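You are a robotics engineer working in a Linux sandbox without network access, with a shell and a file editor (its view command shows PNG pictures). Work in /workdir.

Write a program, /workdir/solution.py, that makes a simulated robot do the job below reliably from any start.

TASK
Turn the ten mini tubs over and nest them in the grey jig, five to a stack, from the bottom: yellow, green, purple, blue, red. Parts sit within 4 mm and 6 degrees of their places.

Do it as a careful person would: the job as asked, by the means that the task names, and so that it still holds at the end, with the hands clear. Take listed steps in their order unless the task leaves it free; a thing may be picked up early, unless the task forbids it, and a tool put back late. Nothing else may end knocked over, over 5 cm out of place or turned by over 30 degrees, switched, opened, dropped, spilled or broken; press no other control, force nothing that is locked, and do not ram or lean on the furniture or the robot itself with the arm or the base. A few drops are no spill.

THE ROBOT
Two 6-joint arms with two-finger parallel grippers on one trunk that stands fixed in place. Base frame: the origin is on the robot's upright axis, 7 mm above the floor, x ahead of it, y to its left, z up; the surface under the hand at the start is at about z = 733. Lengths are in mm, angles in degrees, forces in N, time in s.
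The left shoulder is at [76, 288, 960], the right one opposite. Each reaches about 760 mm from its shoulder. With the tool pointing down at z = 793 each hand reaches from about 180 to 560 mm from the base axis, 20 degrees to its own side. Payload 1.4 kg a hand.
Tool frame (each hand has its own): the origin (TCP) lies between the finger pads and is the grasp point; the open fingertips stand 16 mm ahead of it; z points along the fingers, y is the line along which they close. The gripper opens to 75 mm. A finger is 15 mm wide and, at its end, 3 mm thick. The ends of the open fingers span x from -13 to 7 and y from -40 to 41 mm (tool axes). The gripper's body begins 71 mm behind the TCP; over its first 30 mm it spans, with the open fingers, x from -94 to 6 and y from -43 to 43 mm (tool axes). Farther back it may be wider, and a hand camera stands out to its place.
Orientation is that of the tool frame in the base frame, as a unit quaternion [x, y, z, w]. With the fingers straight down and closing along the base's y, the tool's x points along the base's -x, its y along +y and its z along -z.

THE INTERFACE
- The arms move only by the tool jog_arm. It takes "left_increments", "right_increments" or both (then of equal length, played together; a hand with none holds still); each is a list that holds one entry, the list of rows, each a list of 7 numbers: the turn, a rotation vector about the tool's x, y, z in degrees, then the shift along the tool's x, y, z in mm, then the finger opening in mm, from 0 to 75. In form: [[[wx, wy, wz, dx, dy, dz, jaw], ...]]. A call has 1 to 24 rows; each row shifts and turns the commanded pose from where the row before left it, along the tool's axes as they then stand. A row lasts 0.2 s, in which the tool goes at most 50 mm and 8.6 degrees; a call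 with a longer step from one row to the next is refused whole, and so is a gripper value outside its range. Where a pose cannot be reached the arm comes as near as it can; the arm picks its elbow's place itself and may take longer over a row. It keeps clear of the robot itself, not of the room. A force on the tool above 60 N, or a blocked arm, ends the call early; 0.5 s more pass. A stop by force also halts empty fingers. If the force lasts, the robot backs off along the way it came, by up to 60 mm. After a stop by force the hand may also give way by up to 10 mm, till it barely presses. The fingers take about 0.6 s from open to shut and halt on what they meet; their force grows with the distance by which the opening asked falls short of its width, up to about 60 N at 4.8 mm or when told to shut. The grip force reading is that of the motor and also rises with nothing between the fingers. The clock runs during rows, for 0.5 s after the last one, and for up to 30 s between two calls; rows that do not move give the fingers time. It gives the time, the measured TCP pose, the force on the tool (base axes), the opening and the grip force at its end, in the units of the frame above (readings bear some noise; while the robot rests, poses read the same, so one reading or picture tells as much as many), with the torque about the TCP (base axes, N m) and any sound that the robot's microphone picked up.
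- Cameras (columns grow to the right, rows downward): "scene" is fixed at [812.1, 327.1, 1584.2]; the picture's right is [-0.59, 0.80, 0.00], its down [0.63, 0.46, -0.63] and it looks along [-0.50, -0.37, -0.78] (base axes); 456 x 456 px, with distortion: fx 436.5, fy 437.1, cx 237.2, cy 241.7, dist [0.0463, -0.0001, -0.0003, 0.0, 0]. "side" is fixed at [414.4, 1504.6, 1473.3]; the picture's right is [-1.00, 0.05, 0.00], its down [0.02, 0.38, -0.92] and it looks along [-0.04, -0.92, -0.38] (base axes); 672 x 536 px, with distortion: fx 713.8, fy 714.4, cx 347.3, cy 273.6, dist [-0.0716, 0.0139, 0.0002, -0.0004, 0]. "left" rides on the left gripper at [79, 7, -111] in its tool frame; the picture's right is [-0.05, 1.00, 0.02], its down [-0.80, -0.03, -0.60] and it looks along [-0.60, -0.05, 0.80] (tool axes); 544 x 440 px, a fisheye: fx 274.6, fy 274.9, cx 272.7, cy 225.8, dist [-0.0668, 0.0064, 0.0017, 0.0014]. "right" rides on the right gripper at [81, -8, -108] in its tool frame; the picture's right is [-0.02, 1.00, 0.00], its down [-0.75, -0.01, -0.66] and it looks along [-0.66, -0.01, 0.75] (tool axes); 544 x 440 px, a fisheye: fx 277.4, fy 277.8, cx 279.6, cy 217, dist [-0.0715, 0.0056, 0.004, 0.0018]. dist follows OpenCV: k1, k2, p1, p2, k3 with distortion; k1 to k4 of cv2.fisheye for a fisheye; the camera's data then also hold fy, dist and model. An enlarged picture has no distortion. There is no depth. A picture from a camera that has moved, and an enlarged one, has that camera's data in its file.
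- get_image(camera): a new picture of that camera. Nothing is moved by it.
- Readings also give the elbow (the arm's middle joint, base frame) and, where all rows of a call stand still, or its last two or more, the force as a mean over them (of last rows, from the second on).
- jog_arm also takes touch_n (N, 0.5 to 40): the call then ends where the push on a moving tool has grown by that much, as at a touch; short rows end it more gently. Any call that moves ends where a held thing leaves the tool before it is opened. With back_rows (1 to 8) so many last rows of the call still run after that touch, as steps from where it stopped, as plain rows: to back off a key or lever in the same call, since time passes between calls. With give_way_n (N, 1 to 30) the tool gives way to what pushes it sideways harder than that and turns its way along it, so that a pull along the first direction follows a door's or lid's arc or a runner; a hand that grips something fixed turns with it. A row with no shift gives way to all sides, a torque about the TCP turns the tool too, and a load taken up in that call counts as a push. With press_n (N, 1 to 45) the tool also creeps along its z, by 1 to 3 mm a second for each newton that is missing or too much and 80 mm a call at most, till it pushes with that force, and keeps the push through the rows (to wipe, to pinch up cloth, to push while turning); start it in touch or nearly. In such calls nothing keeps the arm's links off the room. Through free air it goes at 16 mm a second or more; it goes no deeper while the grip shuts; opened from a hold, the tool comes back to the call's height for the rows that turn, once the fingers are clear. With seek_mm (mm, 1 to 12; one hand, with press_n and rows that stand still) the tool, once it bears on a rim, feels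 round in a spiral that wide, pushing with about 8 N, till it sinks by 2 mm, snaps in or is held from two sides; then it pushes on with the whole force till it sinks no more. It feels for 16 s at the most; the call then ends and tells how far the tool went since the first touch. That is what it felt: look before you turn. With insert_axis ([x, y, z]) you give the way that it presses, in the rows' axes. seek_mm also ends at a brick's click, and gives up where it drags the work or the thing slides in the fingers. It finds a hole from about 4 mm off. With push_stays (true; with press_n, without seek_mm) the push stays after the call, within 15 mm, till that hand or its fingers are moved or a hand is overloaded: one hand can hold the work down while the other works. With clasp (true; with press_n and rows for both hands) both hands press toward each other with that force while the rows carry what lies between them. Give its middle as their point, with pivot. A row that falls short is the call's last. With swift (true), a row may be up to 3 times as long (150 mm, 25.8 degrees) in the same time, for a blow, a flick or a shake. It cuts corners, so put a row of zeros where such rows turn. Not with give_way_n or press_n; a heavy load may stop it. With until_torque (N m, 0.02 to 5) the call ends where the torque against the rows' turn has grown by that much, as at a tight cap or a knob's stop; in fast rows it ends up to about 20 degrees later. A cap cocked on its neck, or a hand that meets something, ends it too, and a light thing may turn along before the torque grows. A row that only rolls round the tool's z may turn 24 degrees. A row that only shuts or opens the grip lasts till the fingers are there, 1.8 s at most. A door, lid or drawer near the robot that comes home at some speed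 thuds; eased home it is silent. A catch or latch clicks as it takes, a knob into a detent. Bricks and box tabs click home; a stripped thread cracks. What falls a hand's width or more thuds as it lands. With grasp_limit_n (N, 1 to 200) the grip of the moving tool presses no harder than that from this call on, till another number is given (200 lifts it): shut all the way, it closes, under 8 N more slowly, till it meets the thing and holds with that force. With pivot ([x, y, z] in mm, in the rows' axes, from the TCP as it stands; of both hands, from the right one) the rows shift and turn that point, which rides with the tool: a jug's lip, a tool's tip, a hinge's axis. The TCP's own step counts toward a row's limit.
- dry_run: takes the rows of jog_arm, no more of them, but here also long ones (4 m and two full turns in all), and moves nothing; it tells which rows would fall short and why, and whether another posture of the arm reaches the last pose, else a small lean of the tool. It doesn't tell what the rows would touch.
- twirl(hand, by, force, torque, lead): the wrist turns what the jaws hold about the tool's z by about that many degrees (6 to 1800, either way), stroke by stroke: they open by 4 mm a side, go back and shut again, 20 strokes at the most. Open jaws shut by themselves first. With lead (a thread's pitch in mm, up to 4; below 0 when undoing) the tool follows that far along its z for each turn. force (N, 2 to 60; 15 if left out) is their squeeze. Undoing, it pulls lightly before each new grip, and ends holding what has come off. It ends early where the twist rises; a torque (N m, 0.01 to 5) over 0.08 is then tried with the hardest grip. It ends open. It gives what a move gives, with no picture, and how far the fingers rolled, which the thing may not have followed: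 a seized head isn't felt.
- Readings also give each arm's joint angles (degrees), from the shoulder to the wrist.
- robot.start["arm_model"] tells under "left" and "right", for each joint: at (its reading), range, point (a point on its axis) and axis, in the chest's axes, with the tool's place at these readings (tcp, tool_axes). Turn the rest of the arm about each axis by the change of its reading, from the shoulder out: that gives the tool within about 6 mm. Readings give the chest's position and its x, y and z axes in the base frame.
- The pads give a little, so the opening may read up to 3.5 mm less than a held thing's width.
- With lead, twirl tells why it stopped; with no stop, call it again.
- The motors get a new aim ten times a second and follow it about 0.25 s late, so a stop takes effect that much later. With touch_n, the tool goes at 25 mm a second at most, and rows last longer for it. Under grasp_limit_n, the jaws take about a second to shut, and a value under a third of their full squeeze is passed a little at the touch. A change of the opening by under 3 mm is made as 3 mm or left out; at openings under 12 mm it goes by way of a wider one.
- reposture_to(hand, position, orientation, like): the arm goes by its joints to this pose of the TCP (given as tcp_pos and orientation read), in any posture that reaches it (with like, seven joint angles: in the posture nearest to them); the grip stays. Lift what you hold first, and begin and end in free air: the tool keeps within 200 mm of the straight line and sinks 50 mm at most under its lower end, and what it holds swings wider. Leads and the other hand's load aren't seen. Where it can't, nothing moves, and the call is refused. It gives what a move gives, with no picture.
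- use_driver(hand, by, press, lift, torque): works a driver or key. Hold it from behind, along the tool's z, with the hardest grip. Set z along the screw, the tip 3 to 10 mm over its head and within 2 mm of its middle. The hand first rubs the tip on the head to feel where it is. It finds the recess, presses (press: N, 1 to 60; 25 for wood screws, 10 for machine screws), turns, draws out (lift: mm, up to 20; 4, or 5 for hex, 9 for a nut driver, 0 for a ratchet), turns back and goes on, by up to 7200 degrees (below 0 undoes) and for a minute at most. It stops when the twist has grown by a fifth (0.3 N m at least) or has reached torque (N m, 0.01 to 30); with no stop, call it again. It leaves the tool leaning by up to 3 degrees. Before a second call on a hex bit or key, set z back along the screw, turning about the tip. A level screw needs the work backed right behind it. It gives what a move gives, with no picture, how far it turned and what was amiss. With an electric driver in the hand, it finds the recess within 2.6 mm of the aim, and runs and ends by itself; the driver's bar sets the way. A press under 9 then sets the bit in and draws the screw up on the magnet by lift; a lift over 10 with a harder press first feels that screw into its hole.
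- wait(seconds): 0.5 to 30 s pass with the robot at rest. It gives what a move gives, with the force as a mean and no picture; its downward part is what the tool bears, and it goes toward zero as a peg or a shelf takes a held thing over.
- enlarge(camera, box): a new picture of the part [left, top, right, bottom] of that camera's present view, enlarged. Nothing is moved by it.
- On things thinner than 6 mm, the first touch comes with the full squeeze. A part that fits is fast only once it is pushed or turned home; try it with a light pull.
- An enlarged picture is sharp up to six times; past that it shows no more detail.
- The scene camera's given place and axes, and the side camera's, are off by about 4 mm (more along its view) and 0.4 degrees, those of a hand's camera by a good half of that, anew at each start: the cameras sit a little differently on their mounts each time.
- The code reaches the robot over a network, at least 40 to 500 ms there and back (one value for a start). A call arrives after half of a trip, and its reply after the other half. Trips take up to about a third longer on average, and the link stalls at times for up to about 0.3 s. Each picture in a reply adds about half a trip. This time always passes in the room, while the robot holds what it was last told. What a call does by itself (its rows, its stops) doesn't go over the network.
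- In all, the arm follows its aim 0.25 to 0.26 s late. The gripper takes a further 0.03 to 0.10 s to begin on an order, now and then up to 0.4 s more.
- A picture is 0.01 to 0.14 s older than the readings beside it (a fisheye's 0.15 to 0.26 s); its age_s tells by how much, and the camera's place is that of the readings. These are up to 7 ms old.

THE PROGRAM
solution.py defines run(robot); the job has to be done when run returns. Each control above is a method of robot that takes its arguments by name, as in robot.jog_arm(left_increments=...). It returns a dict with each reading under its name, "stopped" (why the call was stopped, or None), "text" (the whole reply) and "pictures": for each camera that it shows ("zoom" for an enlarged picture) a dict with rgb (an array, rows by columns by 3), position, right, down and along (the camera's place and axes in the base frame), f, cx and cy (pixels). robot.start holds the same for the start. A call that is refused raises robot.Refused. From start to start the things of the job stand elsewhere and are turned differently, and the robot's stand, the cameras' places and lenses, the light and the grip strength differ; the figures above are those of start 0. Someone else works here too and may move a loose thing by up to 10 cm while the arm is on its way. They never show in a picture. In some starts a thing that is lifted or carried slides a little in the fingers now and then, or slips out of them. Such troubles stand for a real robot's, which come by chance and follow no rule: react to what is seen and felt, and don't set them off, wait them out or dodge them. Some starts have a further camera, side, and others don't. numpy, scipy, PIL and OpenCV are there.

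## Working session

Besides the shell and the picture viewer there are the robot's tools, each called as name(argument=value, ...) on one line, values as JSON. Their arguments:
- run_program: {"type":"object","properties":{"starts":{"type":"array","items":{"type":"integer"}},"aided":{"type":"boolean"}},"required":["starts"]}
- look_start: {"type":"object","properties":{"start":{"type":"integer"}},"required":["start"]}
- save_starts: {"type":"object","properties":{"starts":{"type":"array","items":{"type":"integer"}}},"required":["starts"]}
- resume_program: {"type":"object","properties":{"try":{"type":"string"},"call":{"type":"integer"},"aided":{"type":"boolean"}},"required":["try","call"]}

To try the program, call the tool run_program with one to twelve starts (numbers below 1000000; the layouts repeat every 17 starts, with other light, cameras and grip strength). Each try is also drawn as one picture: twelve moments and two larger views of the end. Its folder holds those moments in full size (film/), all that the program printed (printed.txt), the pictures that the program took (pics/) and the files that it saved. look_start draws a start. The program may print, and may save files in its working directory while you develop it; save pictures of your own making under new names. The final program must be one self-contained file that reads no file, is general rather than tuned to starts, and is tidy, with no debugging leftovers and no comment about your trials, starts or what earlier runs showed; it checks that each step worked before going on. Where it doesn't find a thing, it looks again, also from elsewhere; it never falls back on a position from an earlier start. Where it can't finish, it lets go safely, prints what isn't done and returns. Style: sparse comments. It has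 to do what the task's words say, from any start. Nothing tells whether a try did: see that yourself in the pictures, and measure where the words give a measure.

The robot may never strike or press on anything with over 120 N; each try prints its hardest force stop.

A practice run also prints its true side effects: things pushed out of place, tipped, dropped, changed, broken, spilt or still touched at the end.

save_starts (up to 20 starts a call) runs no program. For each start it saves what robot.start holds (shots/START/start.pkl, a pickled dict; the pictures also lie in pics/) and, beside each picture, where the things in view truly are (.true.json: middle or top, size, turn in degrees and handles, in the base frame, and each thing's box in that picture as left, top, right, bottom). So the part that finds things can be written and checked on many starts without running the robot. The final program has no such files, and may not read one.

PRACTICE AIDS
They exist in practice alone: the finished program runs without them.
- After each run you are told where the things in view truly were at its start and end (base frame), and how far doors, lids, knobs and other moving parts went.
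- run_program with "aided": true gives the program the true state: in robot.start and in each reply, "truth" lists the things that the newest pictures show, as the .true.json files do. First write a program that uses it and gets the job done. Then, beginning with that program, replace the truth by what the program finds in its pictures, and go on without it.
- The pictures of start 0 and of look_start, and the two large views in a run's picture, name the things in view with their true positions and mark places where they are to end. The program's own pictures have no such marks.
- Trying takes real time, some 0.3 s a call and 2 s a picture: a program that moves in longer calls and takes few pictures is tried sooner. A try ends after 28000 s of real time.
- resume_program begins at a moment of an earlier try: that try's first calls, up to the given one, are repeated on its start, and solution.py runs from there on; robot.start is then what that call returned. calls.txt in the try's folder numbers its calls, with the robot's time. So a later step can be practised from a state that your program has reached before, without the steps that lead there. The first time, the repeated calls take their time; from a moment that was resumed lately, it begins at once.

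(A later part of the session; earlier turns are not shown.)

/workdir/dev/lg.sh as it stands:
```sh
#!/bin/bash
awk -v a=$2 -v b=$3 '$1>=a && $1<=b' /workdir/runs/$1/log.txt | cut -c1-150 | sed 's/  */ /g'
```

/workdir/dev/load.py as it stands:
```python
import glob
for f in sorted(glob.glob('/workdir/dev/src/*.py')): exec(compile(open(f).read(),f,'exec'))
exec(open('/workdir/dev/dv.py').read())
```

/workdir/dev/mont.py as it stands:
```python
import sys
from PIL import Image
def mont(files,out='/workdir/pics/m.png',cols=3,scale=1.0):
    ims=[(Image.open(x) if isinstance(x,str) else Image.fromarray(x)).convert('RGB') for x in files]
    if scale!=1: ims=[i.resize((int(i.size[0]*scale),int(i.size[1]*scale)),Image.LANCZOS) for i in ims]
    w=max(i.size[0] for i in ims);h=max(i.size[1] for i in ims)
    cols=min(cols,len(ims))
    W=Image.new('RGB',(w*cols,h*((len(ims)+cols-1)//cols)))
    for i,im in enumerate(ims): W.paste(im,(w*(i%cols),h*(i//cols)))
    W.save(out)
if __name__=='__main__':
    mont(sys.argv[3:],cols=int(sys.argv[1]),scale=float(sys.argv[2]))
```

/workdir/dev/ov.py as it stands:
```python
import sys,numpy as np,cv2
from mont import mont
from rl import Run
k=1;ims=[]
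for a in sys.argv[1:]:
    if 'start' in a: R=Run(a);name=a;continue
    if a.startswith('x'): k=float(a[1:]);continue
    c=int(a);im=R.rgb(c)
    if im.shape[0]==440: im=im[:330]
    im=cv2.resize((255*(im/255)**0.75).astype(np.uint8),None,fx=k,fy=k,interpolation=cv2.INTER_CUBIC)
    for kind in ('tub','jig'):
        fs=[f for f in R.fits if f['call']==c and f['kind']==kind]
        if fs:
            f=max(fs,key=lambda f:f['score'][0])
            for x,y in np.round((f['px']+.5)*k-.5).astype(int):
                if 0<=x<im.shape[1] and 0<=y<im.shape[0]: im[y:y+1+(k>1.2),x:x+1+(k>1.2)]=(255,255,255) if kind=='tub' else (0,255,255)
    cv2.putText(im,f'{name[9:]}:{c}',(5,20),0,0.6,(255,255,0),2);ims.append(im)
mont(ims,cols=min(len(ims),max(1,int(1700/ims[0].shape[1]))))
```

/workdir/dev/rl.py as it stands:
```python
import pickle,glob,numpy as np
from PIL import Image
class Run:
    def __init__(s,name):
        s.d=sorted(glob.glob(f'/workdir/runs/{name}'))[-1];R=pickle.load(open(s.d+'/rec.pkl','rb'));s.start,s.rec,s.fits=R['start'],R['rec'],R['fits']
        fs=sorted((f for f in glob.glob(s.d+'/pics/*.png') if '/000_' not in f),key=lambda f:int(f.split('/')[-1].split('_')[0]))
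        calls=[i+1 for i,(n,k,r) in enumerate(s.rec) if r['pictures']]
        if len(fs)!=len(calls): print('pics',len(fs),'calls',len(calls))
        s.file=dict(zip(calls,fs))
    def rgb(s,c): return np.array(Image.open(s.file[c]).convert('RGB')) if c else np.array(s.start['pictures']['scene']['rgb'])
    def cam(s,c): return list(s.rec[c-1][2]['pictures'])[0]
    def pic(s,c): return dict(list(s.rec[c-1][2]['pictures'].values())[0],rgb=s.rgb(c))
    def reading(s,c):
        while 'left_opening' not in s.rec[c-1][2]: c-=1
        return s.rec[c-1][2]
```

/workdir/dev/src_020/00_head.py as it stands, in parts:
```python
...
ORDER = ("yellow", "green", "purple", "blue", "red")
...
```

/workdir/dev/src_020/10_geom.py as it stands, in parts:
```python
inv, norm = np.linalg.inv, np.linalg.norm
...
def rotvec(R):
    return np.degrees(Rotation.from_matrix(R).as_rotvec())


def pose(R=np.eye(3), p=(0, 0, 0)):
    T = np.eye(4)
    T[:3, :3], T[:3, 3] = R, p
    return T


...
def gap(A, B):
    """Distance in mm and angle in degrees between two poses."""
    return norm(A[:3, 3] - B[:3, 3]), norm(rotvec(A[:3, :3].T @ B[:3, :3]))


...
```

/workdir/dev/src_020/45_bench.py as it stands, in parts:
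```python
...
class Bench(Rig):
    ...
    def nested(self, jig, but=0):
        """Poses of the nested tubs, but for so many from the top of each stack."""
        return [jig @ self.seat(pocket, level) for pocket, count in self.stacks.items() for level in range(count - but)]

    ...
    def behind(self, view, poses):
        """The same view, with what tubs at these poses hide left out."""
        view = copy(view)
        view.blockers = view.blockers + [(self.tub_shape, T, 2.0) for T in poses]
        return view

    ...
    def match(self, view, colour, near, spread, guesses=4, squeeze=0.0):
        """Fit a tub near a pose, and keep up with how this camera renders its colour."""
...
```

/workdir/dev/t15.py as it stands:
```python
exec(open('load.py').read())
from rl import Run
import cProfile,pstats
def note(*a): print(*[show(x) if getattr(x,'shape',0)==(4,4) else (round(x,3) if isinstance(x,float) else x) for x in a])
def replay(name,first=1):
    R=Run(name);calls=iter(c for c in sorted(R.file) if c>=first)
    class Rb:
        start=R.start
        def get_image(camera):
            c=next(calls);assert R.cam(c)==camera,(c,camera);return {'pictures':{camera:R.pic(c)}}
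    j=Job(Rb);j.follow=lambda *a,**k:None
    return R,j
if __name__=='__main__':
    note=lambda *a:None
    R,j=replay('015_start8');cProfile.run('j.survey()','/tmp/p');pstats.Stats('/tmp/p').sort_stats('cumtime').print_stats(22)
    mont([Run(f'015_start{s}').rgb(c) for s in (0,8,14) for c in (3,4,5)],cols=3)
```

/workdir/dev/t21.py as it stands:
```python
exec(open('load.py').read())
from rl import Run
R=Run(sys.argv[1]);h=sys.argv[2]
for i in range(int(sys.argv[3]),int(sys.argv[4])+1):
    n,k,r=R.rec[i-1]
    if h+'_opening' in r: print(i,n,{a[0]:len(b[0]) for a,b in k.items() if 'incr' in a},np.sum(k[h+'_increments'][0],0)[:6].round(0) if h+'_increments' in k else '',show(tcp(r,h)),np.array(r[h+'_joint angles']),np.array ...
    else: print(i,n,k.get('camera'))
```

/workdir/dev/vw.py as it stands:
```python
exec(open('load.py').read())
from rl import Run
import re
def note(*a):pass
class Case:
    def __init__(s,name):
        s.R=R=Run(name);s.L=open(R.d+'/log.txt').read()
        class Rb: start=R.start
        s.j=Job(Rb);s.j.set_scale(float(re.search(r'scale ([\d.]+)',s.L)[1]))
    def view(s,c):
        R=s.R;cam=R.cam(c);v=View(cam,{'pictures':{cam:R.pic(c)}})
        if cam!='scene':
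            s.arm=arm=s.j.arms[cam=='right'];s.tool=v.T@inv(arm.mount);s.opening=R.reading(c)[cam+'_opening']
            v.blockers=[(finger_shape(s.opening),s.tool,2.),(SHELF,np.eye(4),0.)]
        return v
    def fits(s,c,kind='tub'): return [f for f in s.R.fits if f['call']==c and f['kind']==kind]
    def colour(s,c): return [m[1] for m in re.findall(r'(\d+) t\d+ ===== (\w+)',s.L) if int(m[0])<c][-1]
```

View /workdir/runs/020_start21/film.png

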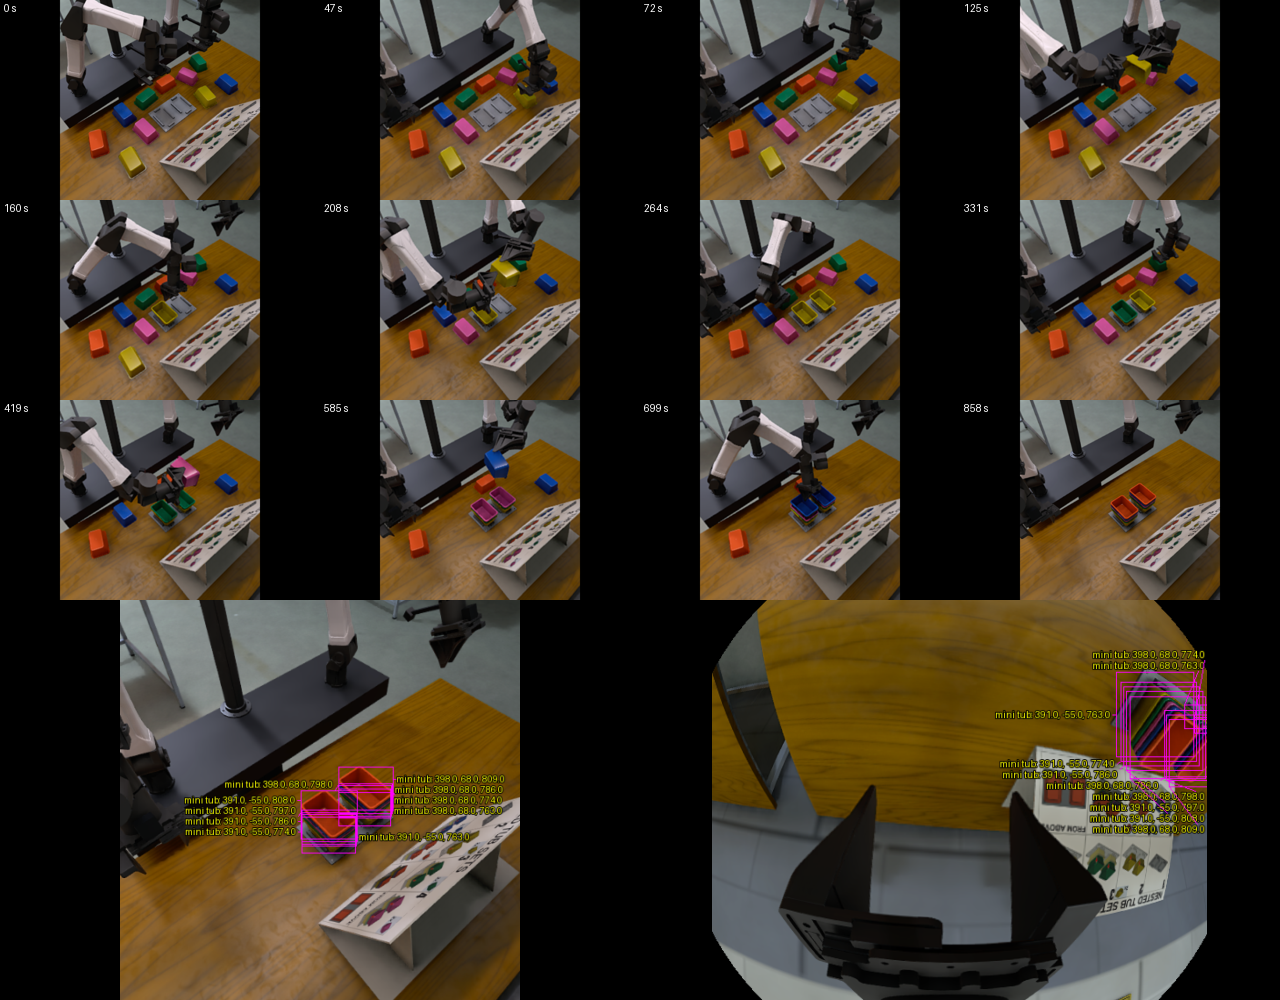

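```bash
cd /workdir/dev; ./lg.sh 020_start10 208 218; python3 t21.py 020_start10 right 211 217 | cut -c1-200; ./lg.sh 020_start10 339 360 | grep -v align; python3 t21.py 020_start10 right 342 349 | cut -c1-200;  ./lg.sh 020_start21 7 26 | grep -v align; python3 t21.py 020_start21 left 9 16 | cut -c1-200; python3 ov.py 020_start10 215 346 020_start21 13 x1
```

```text
208 t463 fit approach tub 0.24 0.338 1 [-17.6 -23.0 5.6][0.9 0.1 -0.9]
208 t463 fit approach jig 0.402 0.567 0.543 [-9.8 45.4 -7.3][0.1 2.8 0.9]
208 t463 fit approach jig 0.453 0.582 0.715 [0.4 0.8 -1.2][0.3 0.3 0.1]
208 t463 searched 0.611 [250.3 -221.2 760.7][172.0 -47.4 4.7]
210 t467 fit take tub 0.646 0.728 1 [5.5 2.8 0.2][-2.5 -3.0 -1.2]
210 t467 outside [8.5 -1.0 2.1][-2.6 -2.9 0.6]
214 t475 gripped 68.9 70.02
215 t475 fit take tub 0.516 0.653 0.911 [0.7 -2.0 -3.6][-0.5 -2.4 -0.1]
215 t475 taken [-2.0 -1.0 -2.9][4.5 -1.1 -179.9]
216 t477 !! jog_arm ['stopped in row 5 (right hand): the held thing left the tool; the commanded pose is now the measured one']
218 t479 TROUBLE stopped in row 5 (right hand): the held thing left the tool; the commanded pose is now the measured one
211 jog_arm {'r': 10} [  1.   2.  -1. -25.   5.  27.] [ 254.7 -222.9  785.5] [ -44.1 -164.6    0.7] [ 10.8  20.4   0.  132.9  35.6  86.3  40.4] [-2.  0.  1.] 74.9
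212 jog_arm {'r': 4} [  2.   4.   0.  19. -13.   4.] [ 249.  -226.3  783.6] [ -43.6 -163.3    1.2] [ 10.1  21.1   0.  133.2  36.   86.1  39.7] [-0.  1.  1.] 74.9
213 jog_arm {'r': 4} [ -3.  -6.   0. -19.  20. -14.] [ 255.7 -224.2  785.3] [ -43.9 -164.6    0.7] [ 10.5  20.6   0.  132.8  35.5  86.2  40. ] [ 0. -0. -2.] 74.9
214 jog_arm {'r': 3} [0. 0. 0. 0. 0. 0.] [ 255.4 -224.5  785.4] [ -43.9 -164.6    0.7] [ 10.5  20.6   0.  132.8  35.6  86.3  40. ] [-1. -1.  1.] 68.9
215 get_image right
216 jog_arm {'r': 5} [  2.   2.   0.  17. -11. -61.] [ 252.9 -223.9  845.2] [ -43.7 -164.1    1.2] [ 10.7  10.9   0.  127.8  50.8  86.3  40.1] [ 0. -0. -2.] 54.6
217 reposture_to {}  [ 253.1 -223.7  845.4] [ -43.6 -164.     1. ] [ 10.6  10.9   0.  127.8  50.8  86.2  40.1] [ 0. -0. -0.] 41.3
339 t736 fit approach tub 0.127 0.268 1 [0.8 -14.6 -3.3][-5.9 -1.3 -0.8]
339 t736 fit approach jig 0.358 0.521 0.36 [-14.9 41.3 9.4][1.2 7.3 0.6]
339 t736 fit approach jig 0.334 0.436 0.46 [1.1 4.8 0.7][-2.9 -4.1 -0.4]
339 t736 fit approach jig 0.409 0.555 0.356 [-9.8 62.7 2.9][0.9 3.6 -0.1]
339 t736 fit approach jig 0.415 0.526 0.473 [-0.6 2.6 -0.6][0.2 0.1 0.5]
339 t736 searched 0.726 [254.0 -383.3 761.2][-4.6 -176.8 -3.2]
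339 t736 plan right -19.84 [2.2 0.0 -23.5][0.0 10.0 0.0] None tub [254.0 -383.3 761.2][-4.6 -176.8 -3.2]
341 t741 fit approach tub 0.571 0.656 1 [1.7 -7.1 -1.7][0.6 2.2 -0.1]
343 t744 fit take tub 0.597 0.755 1 [-0.0 -0.9 -1.9][-0.1 -2.2 0.1]
343 t744 outside [-1.8 1.8 4.0][-0.0 2.7 -0.1]
345 t748 gripped 68.2 70.02
346 t748 fit take tub 0.533 0.738 0.8 [-5.0 0.7 -5.2][-0.1 1.9 0.1]
346 t748 taken [-4.3 0.8 -4.5][-0.0 1.9 0.1]
347 t751 meeting [-0.2 -0.5 0.0 1.1 0.1 -0.1] 20
348 t755 !! jog_arm ['heard: thud', 'stopped in row 14 (right hand): the held thing left the tool; the commanded pose is now the measured one']
350 t756 TROUBLE stopped in row 14 (right hand): the held thing left the tool; the commanded pose is now the measured one
353 t760 ===== red
358 t766 skew left [-5.7 0.6 -8.9][1.4 -2.8 6.4]
358 t766 skew right [-33.5 -4.8 -21.6][-3.6 -0.7 0.9]
358 t766 red 0.737 [458.4 -237.5 767.0][178.2 -18.7 2.6] TAKEN
358 t766 plan right -15.44 [2.2 -0.0 -23.5][15.7 -0.0 179.3] None tub [458.4 -237.5 767.0][178.2 -18.7 2.6]
342 jog_arm {'r': 9} [  0.   2.  -1. -14. -12.  53.] [ 255.5 -391.3  819. ] [  -3.8 -164.5   -2.7] [-19.4  23.7   0.  120.3  51.3  93.  -16.4] [0. 2. 1.] 74.5
343 get_image right
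344 jog_arm {'r': 9} [-2. -3.  0. -6.  4. 30.] [ 252.2 -391.3  788.9] [  -4.  -166.7   -2.9] [-20.1  25.9   0.  124.9  42.3  92.4 -17. ] [ 0. -0.  1.] 74.5
345 jog_arm {'r': 3} [0. 0. 0. 0. 0. 0.] [ 252.3 -391.8  788.7] [  -4.  -166.8   -2.9] [-20.2  25.9   0.  124.9  42.2  92.3 -17.2] [ 1. -0.  2.] 68.2
346 get_image right
347 jog_arm {'r': 6} [  1.  -2.   0.   5.   0. -76.] [ 256.2 -393.1  848. ] [  -4.  -167.4   -2.7] [-20.2  17.3   0.  119.9  55.2  92.4 -17.1] [-0.  0. -2.] 68.2
348 jog_arm {'r': 24} [-83.  -6.  27.  10. 422.  87.] [ 464.8 -187.1  936.8] [ 28.5 144.1  51.1] [  1.3  13.3   0.  111.7  19.   60.4  33.5] [-1. -0.  1.] 45.1
349 reposture_to {}  [ 465.  -187.7  936.8] [ 28.5 144.   51.1] [  1.3  13.2   0.  111.8  19.   60.5  33.4] [ 1.  1. -0.] 32.9
 8 t44 fit approach tub 0.63 0.793 1 [-10.1 -8.5 6.5][-0.0 -3.7 1.7]
 10 t48 fit take tub 0.73 0.872 1 [4.3 -0.1 -0.8][-0.5 0.4 -0.2]
 10 t48 outside [3.8 -2.6 1.6][-0.3 0.3 0.6]
 12 t54 gripped 59.1 64.67
 13 t54 fit take tub 0.532 0.67 0.937 [3.4 -1.5 -0.2][0.4 -0.8 0.8]
 13 t54 taken [1.8 -0.8 -1.7][1.1 1.0 -179.1]
 14 t56 meeting [-0.0 -0.1 -0.0 0.2 0.0 0.0] 20
 15 t60 !! jog_arm ['heard: thud', 'stopped in row 10 (left hand): the held thing left the tool; the commanded pose is now the measured one']
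 17 t62 TROUBLE stopped in row 10 (left hand): the held thing left the tool; the commanded pose is now the measured one
 21 t70 ===== yellow
 26 t76 skew left [-7.3 -5.4 -10.5][-4.1 -0.3 -2.1]
 26 t76 skew right [-0.5 6.5 -14.8][0.3 -1.9 -1.9]
 26 t76 yellow 0.88 [478.7 179.6 761.2][-5.1 178.8 0.8] TAKEN
 26 t76 yellow 0.386 [699.9 -285.7 786.8][101.7 13.1 -141.4] rejected
 26 t76 plan left -18.23 [-2.2 0.0 -20.9][0.0 -10.0 0.0] None tub [478.7 179.6 761.2][-5.1 178.8 0.8]
9 jog_arm {'l': 10} [ 0.  4.  1. 18. 10. 62.] [457.3 202.1 808.7] [ 26.9 172.3   0.3] [14.5 42.6  0.  85.  46.8 90.7 -3.3] [0. 1. 2.] 74.9
10 get_image left
11 jog_arm {'l': 10} [ 0. -0. -1.  2.  3. 32.] [460.2 204.6 775.2] [ 26.  172.4  -0.2] [13.9 46.4  0.  86.6 41.3 90.4 -3.3] [-0. -0.  1.] 74.9
12 jog_arm {'l': 3} [0. 0. 0. 0. 0. 0.] [460.6 204.7 775.1] [ 25.6 172.4  -0.5] [13.8 46.4  0.  86.6 41.2 90.2 -3.2] [ 1.  0. -0.] 59.1
13 get_image left
14 jog_arm {'l': 6} [ -0.  -3.   0. -22.   0. -86.] [459.7 205.9 830. ] [ 25.7 173.   -0.5] [13.7 41.6  0.  81.7 51.6 90.2 -3.3] [-1. -1. -2.] 59.1
15 jog_arm {'l': 24} [  77.   -9.  -51.   34. -234. -102.] [506.8 132.8 945.8] [  0.  159.  -25.8] [14.6 34.2  0.  69.9 52.5 77.4 17.2] [1. 0. 0.] 37.4
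16 reposture_to {}  [506.9 132.9 945.8] [  0.  159.  -25.8] [14.6 34.3  0.  69.8 52.6 77.4 17.2] [-0. -1. -1.] 19.6
```

View /workdir/pics/m.png

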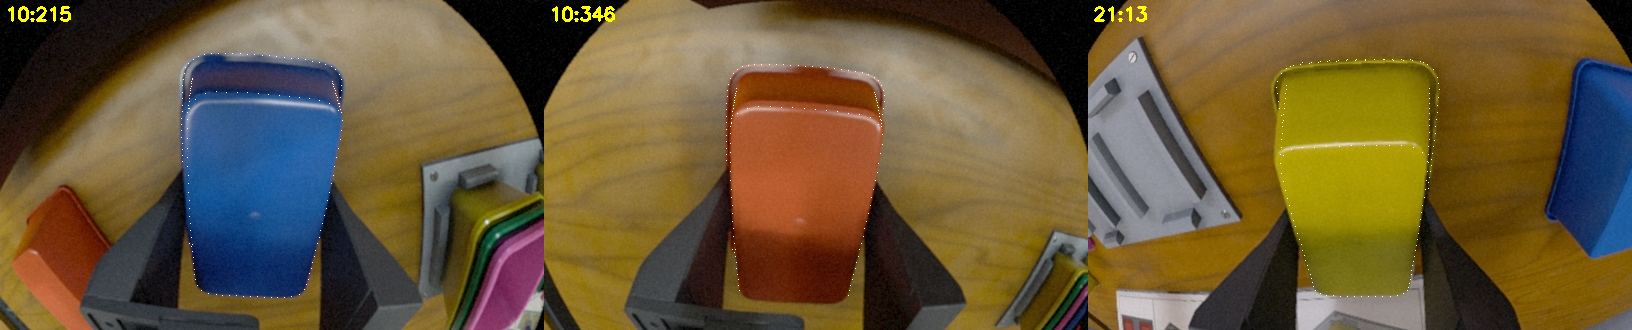

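```bash
cd /workdir/dev && ./lg.sh 020_start29 36 108 | grep -v "align\|skew\|====\|rejected"; ./lg.sh 020_start10 0 5 | grep -v "TAKEN\|rejected"
```

```text
 36 t96 fit place jig 0.453 0.562 0.746 [-0.8 5.0 1.3][0.2 0.2 0.3]
 36 t96 fit place jig 0.459 0.563 0.746 [-0.0 0.0 0.0][-0.0 -0.0 -0.0]
 36 t96 fit place tub 0.545 0.623 0.952 [1.2 -0.6 0.3][0.7 0.8 -0.3]
 36 t96 RESULT 0 [1.2 -0.6 0.3][0.7 0.8 -0.3]
 36 t96 plan right -7.474 [5.7 0.0 -17.0][0.0 -42.0 0.0] None tub [680.4 -310.9 760.5][5.7 -179.5 0.5]
 38 t102 fit approach tub 0.601 0.777 0.746 [-13.2 5.7 -3.6][-2.4 -1.3 0.2]
 41 t107 fit take tub 0.0246 0.0927 0.784 [2.3 -4.7 7.3][0.2 -0.1 0.3]
 41 t107 fit take tub 0.029 0.166 0.948 [3.0 11.8 -10.3][0.7 2.2 2.3]
 41 t107 TROUBLE a yellow tub is not where it was expected
 49 t120 yellow 0.783 [723.2 -234.9 768.6][-4.8 179.7 -0.3] TAKEN
 49 t120 plan right 22.38 [20.7 0.0 -17.0][0.0 -42.0 0.0] None tub [723.2 -234.9 768.6][-4.8 179.7 -0.3]
 52 t132 fit approach tub 0.612 0.81 0.777 [-14.0 9.7 3.8][-2.8 -0.5 -0.2]
 52 t132 plan right 13.41 [31.3 -6.2 -31.1][1.3 -49.2 -3.6] [-75.2 -27.4 0.0] tub [736.7 -224.4 764.8][-5.1 179.2 4.2]
 54 t135 fit approach tub 0.659 0.816 0.686 [-0.9 1.5 -2.8][-0.4 -0.3 -0.2]
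 58 t148 TROUBLE a yellow tub could not be gripped where it lay
 66 t160 yellow 0.77 [723.1 -234.3 767.5][-4.6 179.5 -0.4] TAKEN
 66 t160 plan right 15.45 [20.7 0.0 -17.0][0.0 -42.0 0.0] None tub [723.1 -234.3 767.5][-4.6 179.5 -0.4]
 69 t173 fit approach tub 0.523 0.807 0.777 [-12.8 11.3 2.8][-2.8 -0.1 -0.3]
 69 t173 plan right 16.92 [17.2 -0.3 -30.6][20.3 -46.6 -46.3] [-80.0 0.0 0.0] tub [735.7 -222.4 764.5][-5.0 179.4 4.0]
 71 t178 fit approach tub 0.564 0.772 1 [-1.6 1.7 2.9][0.3 -0.9 -0.1]
 75 t190 TROUBLE a yellow tub could not be gripped where it lay
 83 t204 yellow 0.606 [706.4 -236.6 769.3][-5.3 179.3 -0.3] TAKEN
 83 t204 plan right 9.83 [31.4 -6.1 -30.8][-1.0 -49.4 -1.6] [-75.2 -27.4 0.0] tub [706.4 -236.6 769.3][-5.3 179.3 -0.3]
 86 t217 fit approach tub 0.642 0.783 0.789 [-15.5 10.8 4.8][-2.8 -0.6 0.0]
 90 t229 TROUBLE a yellow tub could not be gripped where it lay
 98 t241 yellow 0.725 [705.4 -236.7 769.2][-5.2 179.1 -0.1] TAKEN
 98 t241 plan right -3.515 [5.7 0.0 -17.0][0.0 -42.0 0.0] None tub [705.4 -236.7 769.2][-5.2 179.1 -0.1]
101 t254 fit approach tub 0.632 0.809 0.732 [-14.1 10.6 4.7][-2.9 0.0 -0.2]
101 t254 plan right 8.109 [20.7 0.0 -17.0][0.0 -42.0 0.0] None tub [718.9 -225.3 764.7][-5.6 179.1 4.4]
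103 t258 fit approach tub 0.651 0.794 0.73 [0.9 2.0 -0.1][0.1 0.3 -0.1]
106 t263 fit take tub 0.441 0.639 1 [-3.1 -3.8 -1.1][0.8 -1.2 -0.1]
106 t263 fit take tub 0.445 0.641 1 [-3.2 -3.8 -1.1][0.8 -1.2 -0.0]
106 t263 outside [0.6 1.5 -2.1][-0.6 0.7 0.7]
108 t268 gripped 63.7 64.66
 5 t5 fit best jig 0.406 0.524 1 [0.5 -2.5 0.2][-0.1 0.0 -1.0]
 5 t5 fit best jig 0.287 0.403 1 [-3.0 15.8 -1.0][-0.1 0.0 -0.9]
 5 t5 fit best jig 0.163 0.246 1 [4.6 -2.6 0.5][0.0 -0.0 2.3]
 5 t5 fit best jig 0.165 0.259 1 [11.1 -1.6 0.1][0.0 -0.0 -1.9]
 5 t5 fit best jig 0.416 0.531 1 [0.4 -2.6 0.1][-0.1 0.0 -1.1]
 5 t5 fit best jig 0.288 0.404 1 [-3.2 15.9 -1.0][-0.1 0.0 -1.0]
 5 t5 fit best jig 0.146 0.203 1 [6.0 -0.6 0.2][0.0 -0.0 5.3]
 5 t5 fit best jig 0.138 0.185 1 [1.0 -7.1 0.6][0.0 -0.0 -0.2]
 5 t5 scale 1.063 jig 0.416 [386.1 -48.7 740.6][-0.1 0.0 -7.1]
 5 t5 fit best jig 0.506 0.65 0.968 [-5.9 5.5 14.9][-4.0 -2.1 -0.7]
 5 t5 fit best jig 0.197 0.266 0.951 [-8.6 28.3 10.6][2.7 -5.1 -0.4]
 5 t5 fit best jig 0.272 0.373 0.758 [2.8 27.9 6.1][1.0 -2.2 -1.1]
 5 t5 fit best jig 0.225 0.312 1 [1.8 7.3 16.6][-3.1 -3.4 11.8]
 5 t5 fit align jig 0.513 0.651 0.968 [-0.1 0.1 0.2][0.0 0.0 0.0]
 5 t5 fit align jig 0.513 0.651 0.968 [-0.0 0.0 0.0][0.0 0.0 0.0]
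 5 t5 skew left [-14.5 6.2 -13.1][1.5 -2.2 7.2]
 5 t5 fit best jig 0.504 0.646 1 [10.6 12.6 -22.1][-1.4 3.8 0.2]
 5 t5 fit best jig 0.261 0.373 1 [-27.7 17.6 -21.6][-0.8 -3.9 13.0]
 5 t5 fit best jig 0.195 0.265 1 [8.3 11.4 -4.4][3.5 7.5 -10.0]
 5 t5 fit best jig 0.213 0.298 0.961 [13.5 -19.4 -16.3][-1.5 4.9 5.5]
 5 t5 fit align jig 0.517 0.646 1 [0.1 0.2 -0.3][0.1 -0.0 0.0]
 5 t5 fit align jig 0.517 0.646 1 [0.0 0.0 -0.0][0.0 -0.0 -0.0]
 5 t5 skew right [-30.8 -10.2 -21.1][-3.9 -0.7 1.1]
 5 t5 ===== yellow
 5 t5 plan left -18.85 [-2.2 0.0 -23.5][0.0 -10.0 0.0] None tub [479.4 139.4 765.3][-10.6 179.2 1.2]
```

```bash
cd /workdir/dev && python3 t21.py 020_start29 right 53 58 | cut -c1-200; python3 t21.py 020_start29 right 70 75 | cut -c1-200; python3 t21.py 020_start29 right 85 90 | cut -c1-200; python3 t21.py 020_start10 left 77 82 | cut -c1-200;  python3 t21.py 020_start10 right 77 82 | cut -c1-200; python3 ov.py 020_start29 54 71 020_start10 0 3 4 5 x1
```

```text
53 jog_arm {'r': 11} [ -3.  -9.  -2. -22.   3. -34.] [ 703.9 -232.3  882.3] [ -6.9 130.5   3. ] [ 6.  57.7  0.  52.6 20.4 90.   0. ] [8. 1. 0.] 74.5
54 get_image right
55 jog_arm {'r': 11} [-0.  3.  1. 85. -0. 64.] [ 705.  -232.6  819.6] [ -6.7 129.7   3.7] [ 5.8 61.7  0.  60.1  8.2 89.5  0.2] [-1. -1.  1.] 15.4
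56 jog_arm {'r': 9} [ 1. -0. -0. 16. -2. 15.] [ 711.2 -232.8  808.5] [ -6.6 128.2   3.9] [ 5.8 63.4  0.  60.3  4.6 89.6  0.2] [-0.  1.  2.] 15.4
57 jog_arm {'r': 15} [ -1.  -3.  -1.  18. -16. -80.] [ 626.9 -260.3  793.1] [ -6.6 130.3   3.7] [  3.4  47.7   0.   94.1 -11.4  87.6  -1.4] [ 5.  1. -2.] 15.4
58 jog_arm {'r': 10} [ -0.   0.   0. -61.   0. -47.] [ 626.4 -260.   862.5] [ -6.8 130.4   3.7] [ 3.4 39.4  0.  90.6  0.5 87.7 -1.5] [-1.  1. -3.] 15.4
70 jog_arm {'r': 18} [ -5.  -8. -48. -18.  65.   1.] [ 715.2 -225.8  879.4] [-57.5 119.4 -19.9] [  9.7  60.3   0.   50.3  20.6  92.4 -42.9] [ 1. -0.  2.] 74.9
71 get_image right
72 jog_arm {'r': 10} [ 2. -1. -1. 29. 35. 42.] [ 720.3 -221.6  816.4] [-57.1 117.4 -20.8] [ 10.1  65.1   0.   56.9   7.1  92.9 -43.2] [-1. -1.  1.] 23.1
73 jog_arm {'r': 10} [ 0.  0.  0. 18. 11. 14.] [ 727.1 -222.2  810.2] [-56.1 115.  -21.8] [ 10.   66.2   0.   58.3   2.   93.  -43.5] [-0. -1.  4.] 15.0
74 jog_arm {'r': 15} [  2.  -2.   1.   0.  19. -83.] [ 637.1 -223.3  787.4] [-57.8 118.3 -20.8] [ 11.7  51.1   0.   92.1 -13.   94.1 -42.3] [ 4.  1. -2.] 15.0
75 jog_arm {'r': 11} [  0.  -0.   0. -45. -46. -47.] [ 637.2 -223.2  860.5] [-57.6 118.  -20.7] [ 11.7  42.    0.   89.6  -1.6  94.1 -42.2] [-0. -0. -3.] 15.0
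85 jog_arm {'r': 21} [  -1.  -59.   -9. -327. -103.  171.] [ 671.7 -246.6  881. ] [ -5.9 131.1   2.6] [ 5.  48.6  0.  69.5 13.2 89.9 -0.1] [1. 1. 2.] 74.9
86 get_image right
87 jog_arm {'r': 10} [-4. -4.  3. 22. 20. 52.] [ 689.1 -234.9  820. ] [ -4.2 129.5   6. ] [ 5.3 57.1  0.  69.1  3.2 88.3  2.5] [-5. -2.  1.] 26.2
88 jog_arm {'r': 10} [ 0.  2. -1. 38. -3. 17.] [ 698.1 -233.5  807.8] [ -4.3 126.9   6.2] [ 5.3 59.5  0.  69.4 -2.1 88.2  2.4] [1. 0. 3.] 15.0
89 jog_arm {'r': 15} [  0.  -2.   0.  19. -25. -81.] [ 608.8 -259.8  788.5] [ -4.6 130.9   6. ] [  3.1  45.5   0.   99.5 -14.   86.4   0.6] [ 4.  0. -2.] 15.0
90 jog_arm {'r': 10} [  0.   0.   0. -63.   4. -47.] [ 609.8 -260.5  860.9] [ -4.6 130.7   6.2] [ 2.9 36.5  0.  96.1 -1.8 86.2  0.7] [-0. -0. -3.] 15.0
77 jog_arm {'r': 17}  [ 340.9  401.3 1002.7] [  0.3 154.7   0.2] [-21.9  -7.    0.  106.8  56.5  80.9 -20.3] [3. 0. 2.] 30.1
78 get_image right
79 jog_arm {'r': 11}  [ 340.9  401.3 1002.7] [  0.3 154.7   0.2] [-21.9  -7.    0.  106.8  56.5  80.9 -20.3] [3. 0. 2.] 30.1
80 jog_arm {'r': 10}  [ 341.   401.3 1002.7] [  0.3 154.7   0.2] [-21.9  -7.    0.  106.8  56.5  80.9 -20.3] [3. 1. 2.] 30.1
81 jog_arm {'r': 14}  [ 341.   401.3 1002.7] [  0.3 154.7   0.2] [-21.9  -7.    0.  106.8  56.5  80.9 -20.3] [3. 0. 2.] 30.1
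82 jog_arm {'r': 11}  [ 341.   401.3 1002.7] [  0.3 154.6   0.2] [-21.9  -7.    0.  106.8  56.5  80.9 -20.3] [4. 1. 1.] 30.1
77 jog_arm {'r': 17} [ -9.  27. -47.  -1. 341. 138.] [232.1 -98.8 892.3] [  75.6 -163.4    0.2] [ 49.5  11.4   0.  112.4  56.3  90.1  -0.1] [0. 0. 3.] 74.9
78 get_image right
79 jog_arm {'r': 11} [  0.   1.  -3. -36.   6.  62.] [245.8 -76.2 823.6] [  77.4 -160.2    1.8] [ 50.5  25.3   0.  111.3  45.7  90.1  -1. ] [-2. -3.  1.] 37.1
80 jog_arm {'r': 10} [-1.  2.  1. 13.  6. 30.] [241.6 -77.1 815.5] [  77.1 -159.9    1.4] [ 50.8  26.    0.  112.5  44.2  89.7  -0.7] [ 2. -0. 18.] 12.9
81 jog_arm {'r': 14} [  0.   2.  -0. -48. -71.   1.] [274.7 -78.9 817.7] [  70.9 -151.    -2.5] [43.7 37.7  0.  95.8 58.5 84.1 -7.2] [-10.   2.  14.] 12.2
82 jog_arm {'r': 11} [  -1.    4.   -0.   42.    4. -109.] [ 297.2 -103.4  885.9] [  72.7 -152.     5.8] [41.4 31.6  0.  88.9 71.4 90.6 -9.6] [ 0.  0. -1.] 12.9
```

View /workdir/pics/m.png

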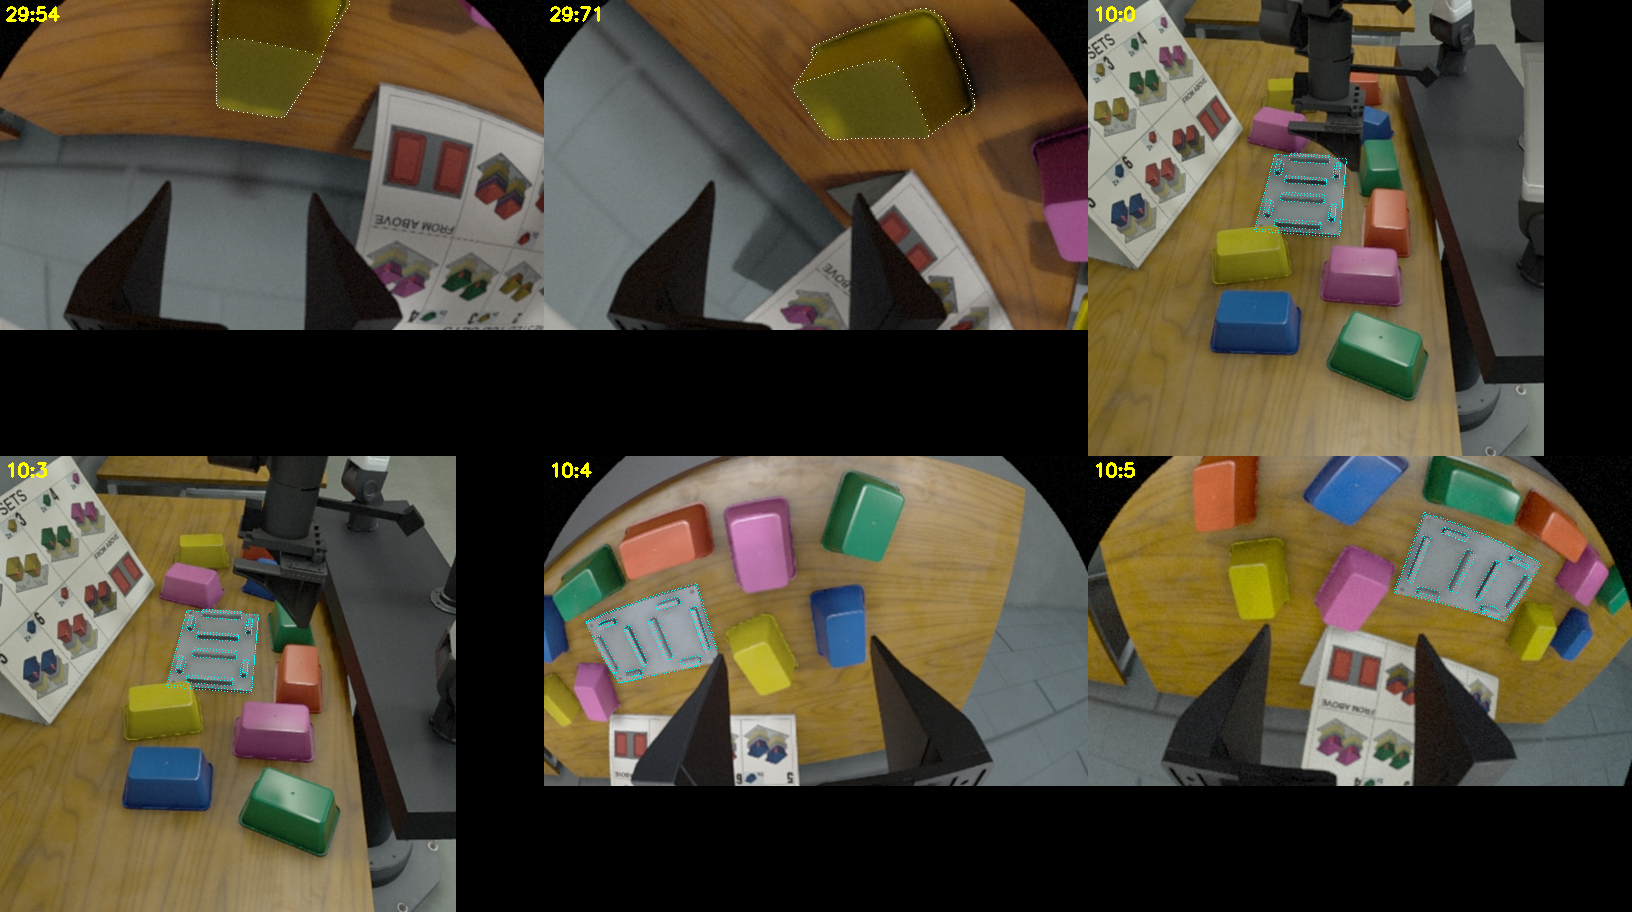

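```bash
cd /workdir/dev && cat > t30.py <<'EOF'
from vw import *
E=[]
for d in sorted(glob.glob('/workdir/runs/01[89]_*')+glob.glob('/workdir/runs/020_*')):
    C=Case(d.split('/')[-1]);R=C.R
    J=max((f for f in R.fits if f['kind']=='jig' and f['call'] in (0,3)),key=lambda f:f['score'][0])['T']
    for h,c in (('left',4),('right',5)):
        L=max((f for f in C.fits(c,'jig') if f['who']=='align'),key=lambda f:f['score'][0])['T']
        c1=next(f['call'] for f in R.fits if f['who']=='offset' and R.cam(f['call'])==h)
        fs=C.fits(c1,'jig');F=max(fs,key=lambda f:f['score'][0]);P=F['T']
        M=pose(L[:3,:3],(L[:3,3]+J[:3,3])/2)
        e=[*gap(P,J),*gap(P,L),gap(P,M)[0]];E.append(e+list(P[:3,3]-J[:3,3])+list(L[:3,3]-J[:3,3]))
        if e[0]>25: print(d[-11:],h,np.round(e),[round(float(f['score'][0]),2) for f in fs])
E=np.array(E);print(np.sqrt((E**2).mean(0)).round(1)[:5],E.max(0).round(1)[:5],E.mean(0).round(1)[5:])
print('share',(E[:,5:8]*E[:,8:]).sum(0)/(E[:,8:]**2).sum(0))
EOF
python3 t30.py; cat t24.py
```

```text
018_start14 left [26.  5. 12.  1. 11.] [0.46, 0.47]
/018_start3 right [26.  8. 26.  1. 17.] [0.52, 0.54]
019_start10 right [37.  4. 15.  1. 19.] [0.48, 0.5]
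019_start13 right [38.  7. 28.  2. 19.] [0.51, 0.54]
019_start22 right [28.  6. 17.  2. 18.] [0.47, 0.49]
020_start13 right [31.  7. 35.  5. 18.] [0.51, 0.53]
020_start16 right [25.  5. 28.  2. 17.] [0.51, 0.52]
020_start18 left [27.  3. 20.  2. 21.] [0.35, 0.37, 0.36, 0.37]
020_start25 left [30.  7. 11.  1. 18.] [0.43, 0.45, 0.44, 0.45]
[19.7  4.5 21.   1.8 13.2] [38.2  8.4 48.4  4.5 23.4] [3.9 3.1 5.9 9.2 2.4 2.9]
share [0.3  0.7  0.57]
from t15 import *
import t15
for name in sys.argv[1:]:
    R,j=replay(name);t15.note=lambda *a:None
    j.survey();print(name,show(j.jig))
    for k,c in enumerate(ORDER):
        for tub in sorted([t for t in j.loose if t.colour==c],key=lambda tub: gap(tub.T, j.jig)[0]):
            t=time.time();p=j.plan_pick(tub);tool=tub.T@p.grasp
            print('  ',c,tub.T[:2,3].round(),p.arm.name,round(p.cost),'tilt',round(np.degrees(np.arccos(-tool[2,2]))),'strain',round(j.strain(p.arm,tool,tub,OPEN_HAND if p.way is None else SHUT_HAND)),'along',apply(p.grasp,(0,0,TIP))[0].round(),p.way,'place',round(j.plan_place(j.other(p.arm),tub).cost),round(time.time()-t,1))
            j.loose.remove(tub);j.stacks[j.open_pockets()[0]]+=1
```

```bash
cd /workdir/dev && python3 ov.py 020_start18 132 136 020_start23 208 020_start24 66 x1.5; ./lg.sh 020_start23 196 213
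```

```text
198 t482 pocket left 1 0.463 [33.5 42.9 21.4][162.7 -5.4 -39.5]
200 t487 fit see_load tub 0.611 0.771 0.691 [-2.4 -1.6 -0.6][-0.7 0.3 -0.6]
200 t487 fit offset jig 0.481 0.626 0.611 [-0.1 1.6 0.8][-0.0 -0.6 -0.4]
200 t487 fit offset jig 0.486 0.633 0.608 [-0.0 0.0 0.0][0.0 -0.0 0.0]
200 t487 over seat [-1.6 -2.5 88.9][-1.2 -0.9 -0.1]
202 t491 fit see_load tub 0.578 0.728 0.692 [-0.6 -0.9 -1.1][-0.4 -0.5 1.0]
202 t491 fit offset jig 0.463 0.61 0.581 [-1.2 -0.2 -0.6][-0.2 -0.1 0.2]
202 t491 fit offset jig 0.467 0.614 0.574 [-0.0 -0.0 -0.0][-0.0 0.0 -0.0]
202 t491 over seat [-4.1 0.6 54.2][-0.3 -0.3 0.9]
204 t493 fit see_load tub 0.591 0.748 0.688 [0.4 0.3 0.3][0.1 -0.0 -0.1]
204 t493 fit offset jig 0.454 0.604 0.579 [0.7 -0.1 2.2][-0.2 -0.2 -0.1]
204 t493 fit offset jig 0.453 0.602 0.584 [0.0 -0.0 -0.0][-0.0 -0.0 -0.0]
204 t493 over seat [0.5 -1.2 50.6][-0.3 -0.2 -0.1]
208 t502 fit place jig 0.482 0.63 0.493 [0.8 -0.5 0.1][0.1 0.0 0.3]
208 t502 fit place jig 0.493 0.642 0.468 [0.0 -0.0 -0.0][-0.0 -0.0 0.0]
208 t502 fit place tub 0.634 0.768 0.796 [-2.5 -1.9 -4.7][0.2 -0.9 -1.0]
208 t502 RESULT 3 [-2.5 -1.9 -4.7][0.2 -0.9 -1.0]
208 t502 TROUBLE a blue tub did not sink into its seat
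211 t508 ===== blue
211 t508 plan left 4.292 [22.8 -43.1 25.4][-166.4 -1.7 14.6] None tub [404.5 109.6 804.6][-1.3 -0.4 -169.7]
213 t511 fit approach tub 0.63 0.721 0.959 [-9.1 -0.4 4.5][-0.3 2.7 1.1]
213 t511 fit deliver jig 0.589 0.737 0.527 [15.1 1.5 0.8][-0.6 -2.5 -0.1]
213 t511 fit deliver jig 0.589 0.743 0.585 [0.1 -0.0 -0.1][0.1 -0.3 0.1]
213 t511 RESULT 3 [0.3 -0.1 -0.4][-0.5 -0.9 0.1]
213 t511 ===== blue
213 t511 plan left -29.22 [-2.2 0.0 -23.8][0.0 -10.0 0.0] None tub [444.1 405.0 761.4][-35.7 176.1 2.0]
```

View /workdir/pics/m.png

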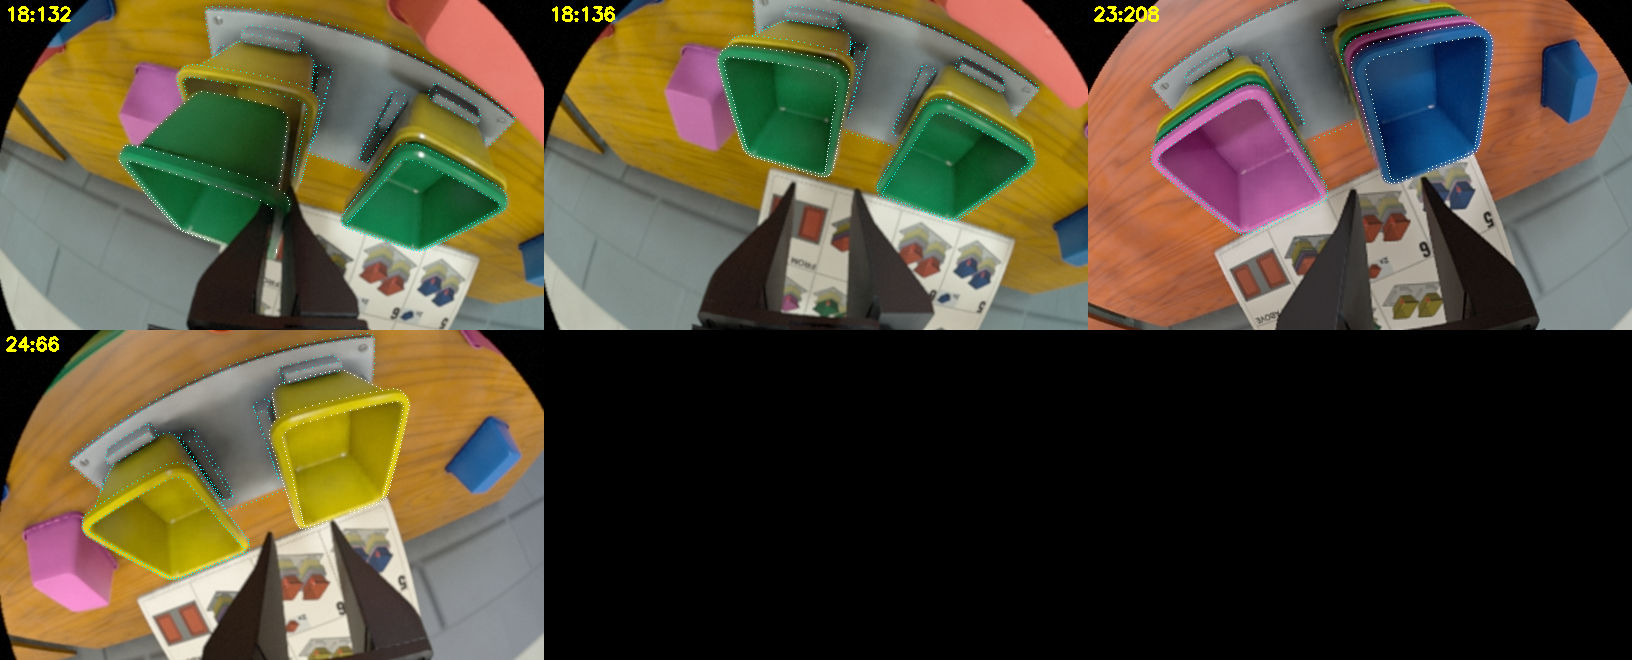

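```bash
cd /workdir/dev && cat > t31.py <<'EOF'
from vw import *
from multiprocessing import Pool
def one(name):
    C=Case(name);j=C.j;R=C.R;out=[];first=False
    for l in C.L.split('\n'):
        m=re.match(r' *(\d+) t\d+ (pocket \w+ (-?1)|over seat|RESULT (\d))',l)
        if not m: continue
        c=int(m[1])
        if m[3]: pocket=int(m[3]);first=True;continue
        if m[4]: j.stacks[pocket]=int(m[4])+1
        elif not first: continue
        first=False
        v=C.view(c);jig=max(C.fits(c,'jig'),key=lambda f:f['score'][0])['T'];held=max(C.fits(c),key=lambda f:f['score'][0])['T']
        for p,n in j.stacks.items():
            if n and not (m[4] and p==pocket):
                seat=jig@j.seat(p,n-1);F=j.match(j.behind(v,[held]+j.nested(jig,1)),ORDER[n-1],seat,(4,4,4,4,3,2))
                D=inv(seat)@F.T;out.append((('after' if m[4] else 'before')+(' target' if p==pocket else ' other'),name,c,*F[1:],*D[:3,3],*rotvec(D[:3,:3])))
    return out
if __name__=='__main__':
    O=sum(Pool(6).map(one,[d.split('/')[-1] for d in sorted(glob.glob('/workdir/runs/020_*'))]),[])
    for k in sorted({o[0] for o in O}):
        A=np.array([o[3:] for o in O if o[0]==k]);print(k,len(A));print(np.percentile(A,[0,5,50,95,100],axis=0).round(2))
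EOF
nproc; python3 t31.py
```

```text
2
after other 82
[[ 0.43  0.6   0.71 -1.93 -1.75 -2.1  -1.15 -1.67 -0.98]
 [ 0.52  0.64  0.78 -1.4  -1.12 -1.81 -0.73 -1.35 -0.67]
 [ 0.6   0.73  0.86 -0.07  0.13 -0.41  0.16 -0.1  -0.  ]
 [ 0.65  0.79  1.    1.38  1.24  0.5   1.05  0.53  0.63]
 [ 0.67  0.79  1.    2.22  1.73  0.82  1.53  0.78  0.93]]
before other 81
[[ 0.45  0.59  0.77 -1.97 -2.   -4.53 -1.05 -1.64 -1.11]
 [ 0.5   0.64  0.79 -1.42 -1.56 -2.4  -0.76 -1.18 -0.71]
 [ 0.58  0.72  0.82 -0.32  0.29 -0.85  0.05 -0.09 -0.06]
 [ 0.66  0.79  1.    1.09  1.86  0.44  0.82  0.62  0.86]
 [ 0.67  0.81  1.    1.57  3.39  0.89  1.21  0.83  1.15]]
before target 72
[[ 0.52  0.68  0.47 -1.88 -1.11 -3.98 -1.4  -1.75 -1.77]
 [ 0.57  0.7   0.5  -1.49 -0.85 -3.08 -0.64 -1.3  -1.14]
 [ 0.65  0.79  0.57 -0.19  0.11 -1.1   0.25 -0.28 -0.09]
 [ 0.7   0.86  0.72  0.6   1.55  1.28  1.27  0.92  1.08]
 [ 0.73  0.89  0.75  1.18  1.85  4.58  1.69  2.46  1.29]]
```

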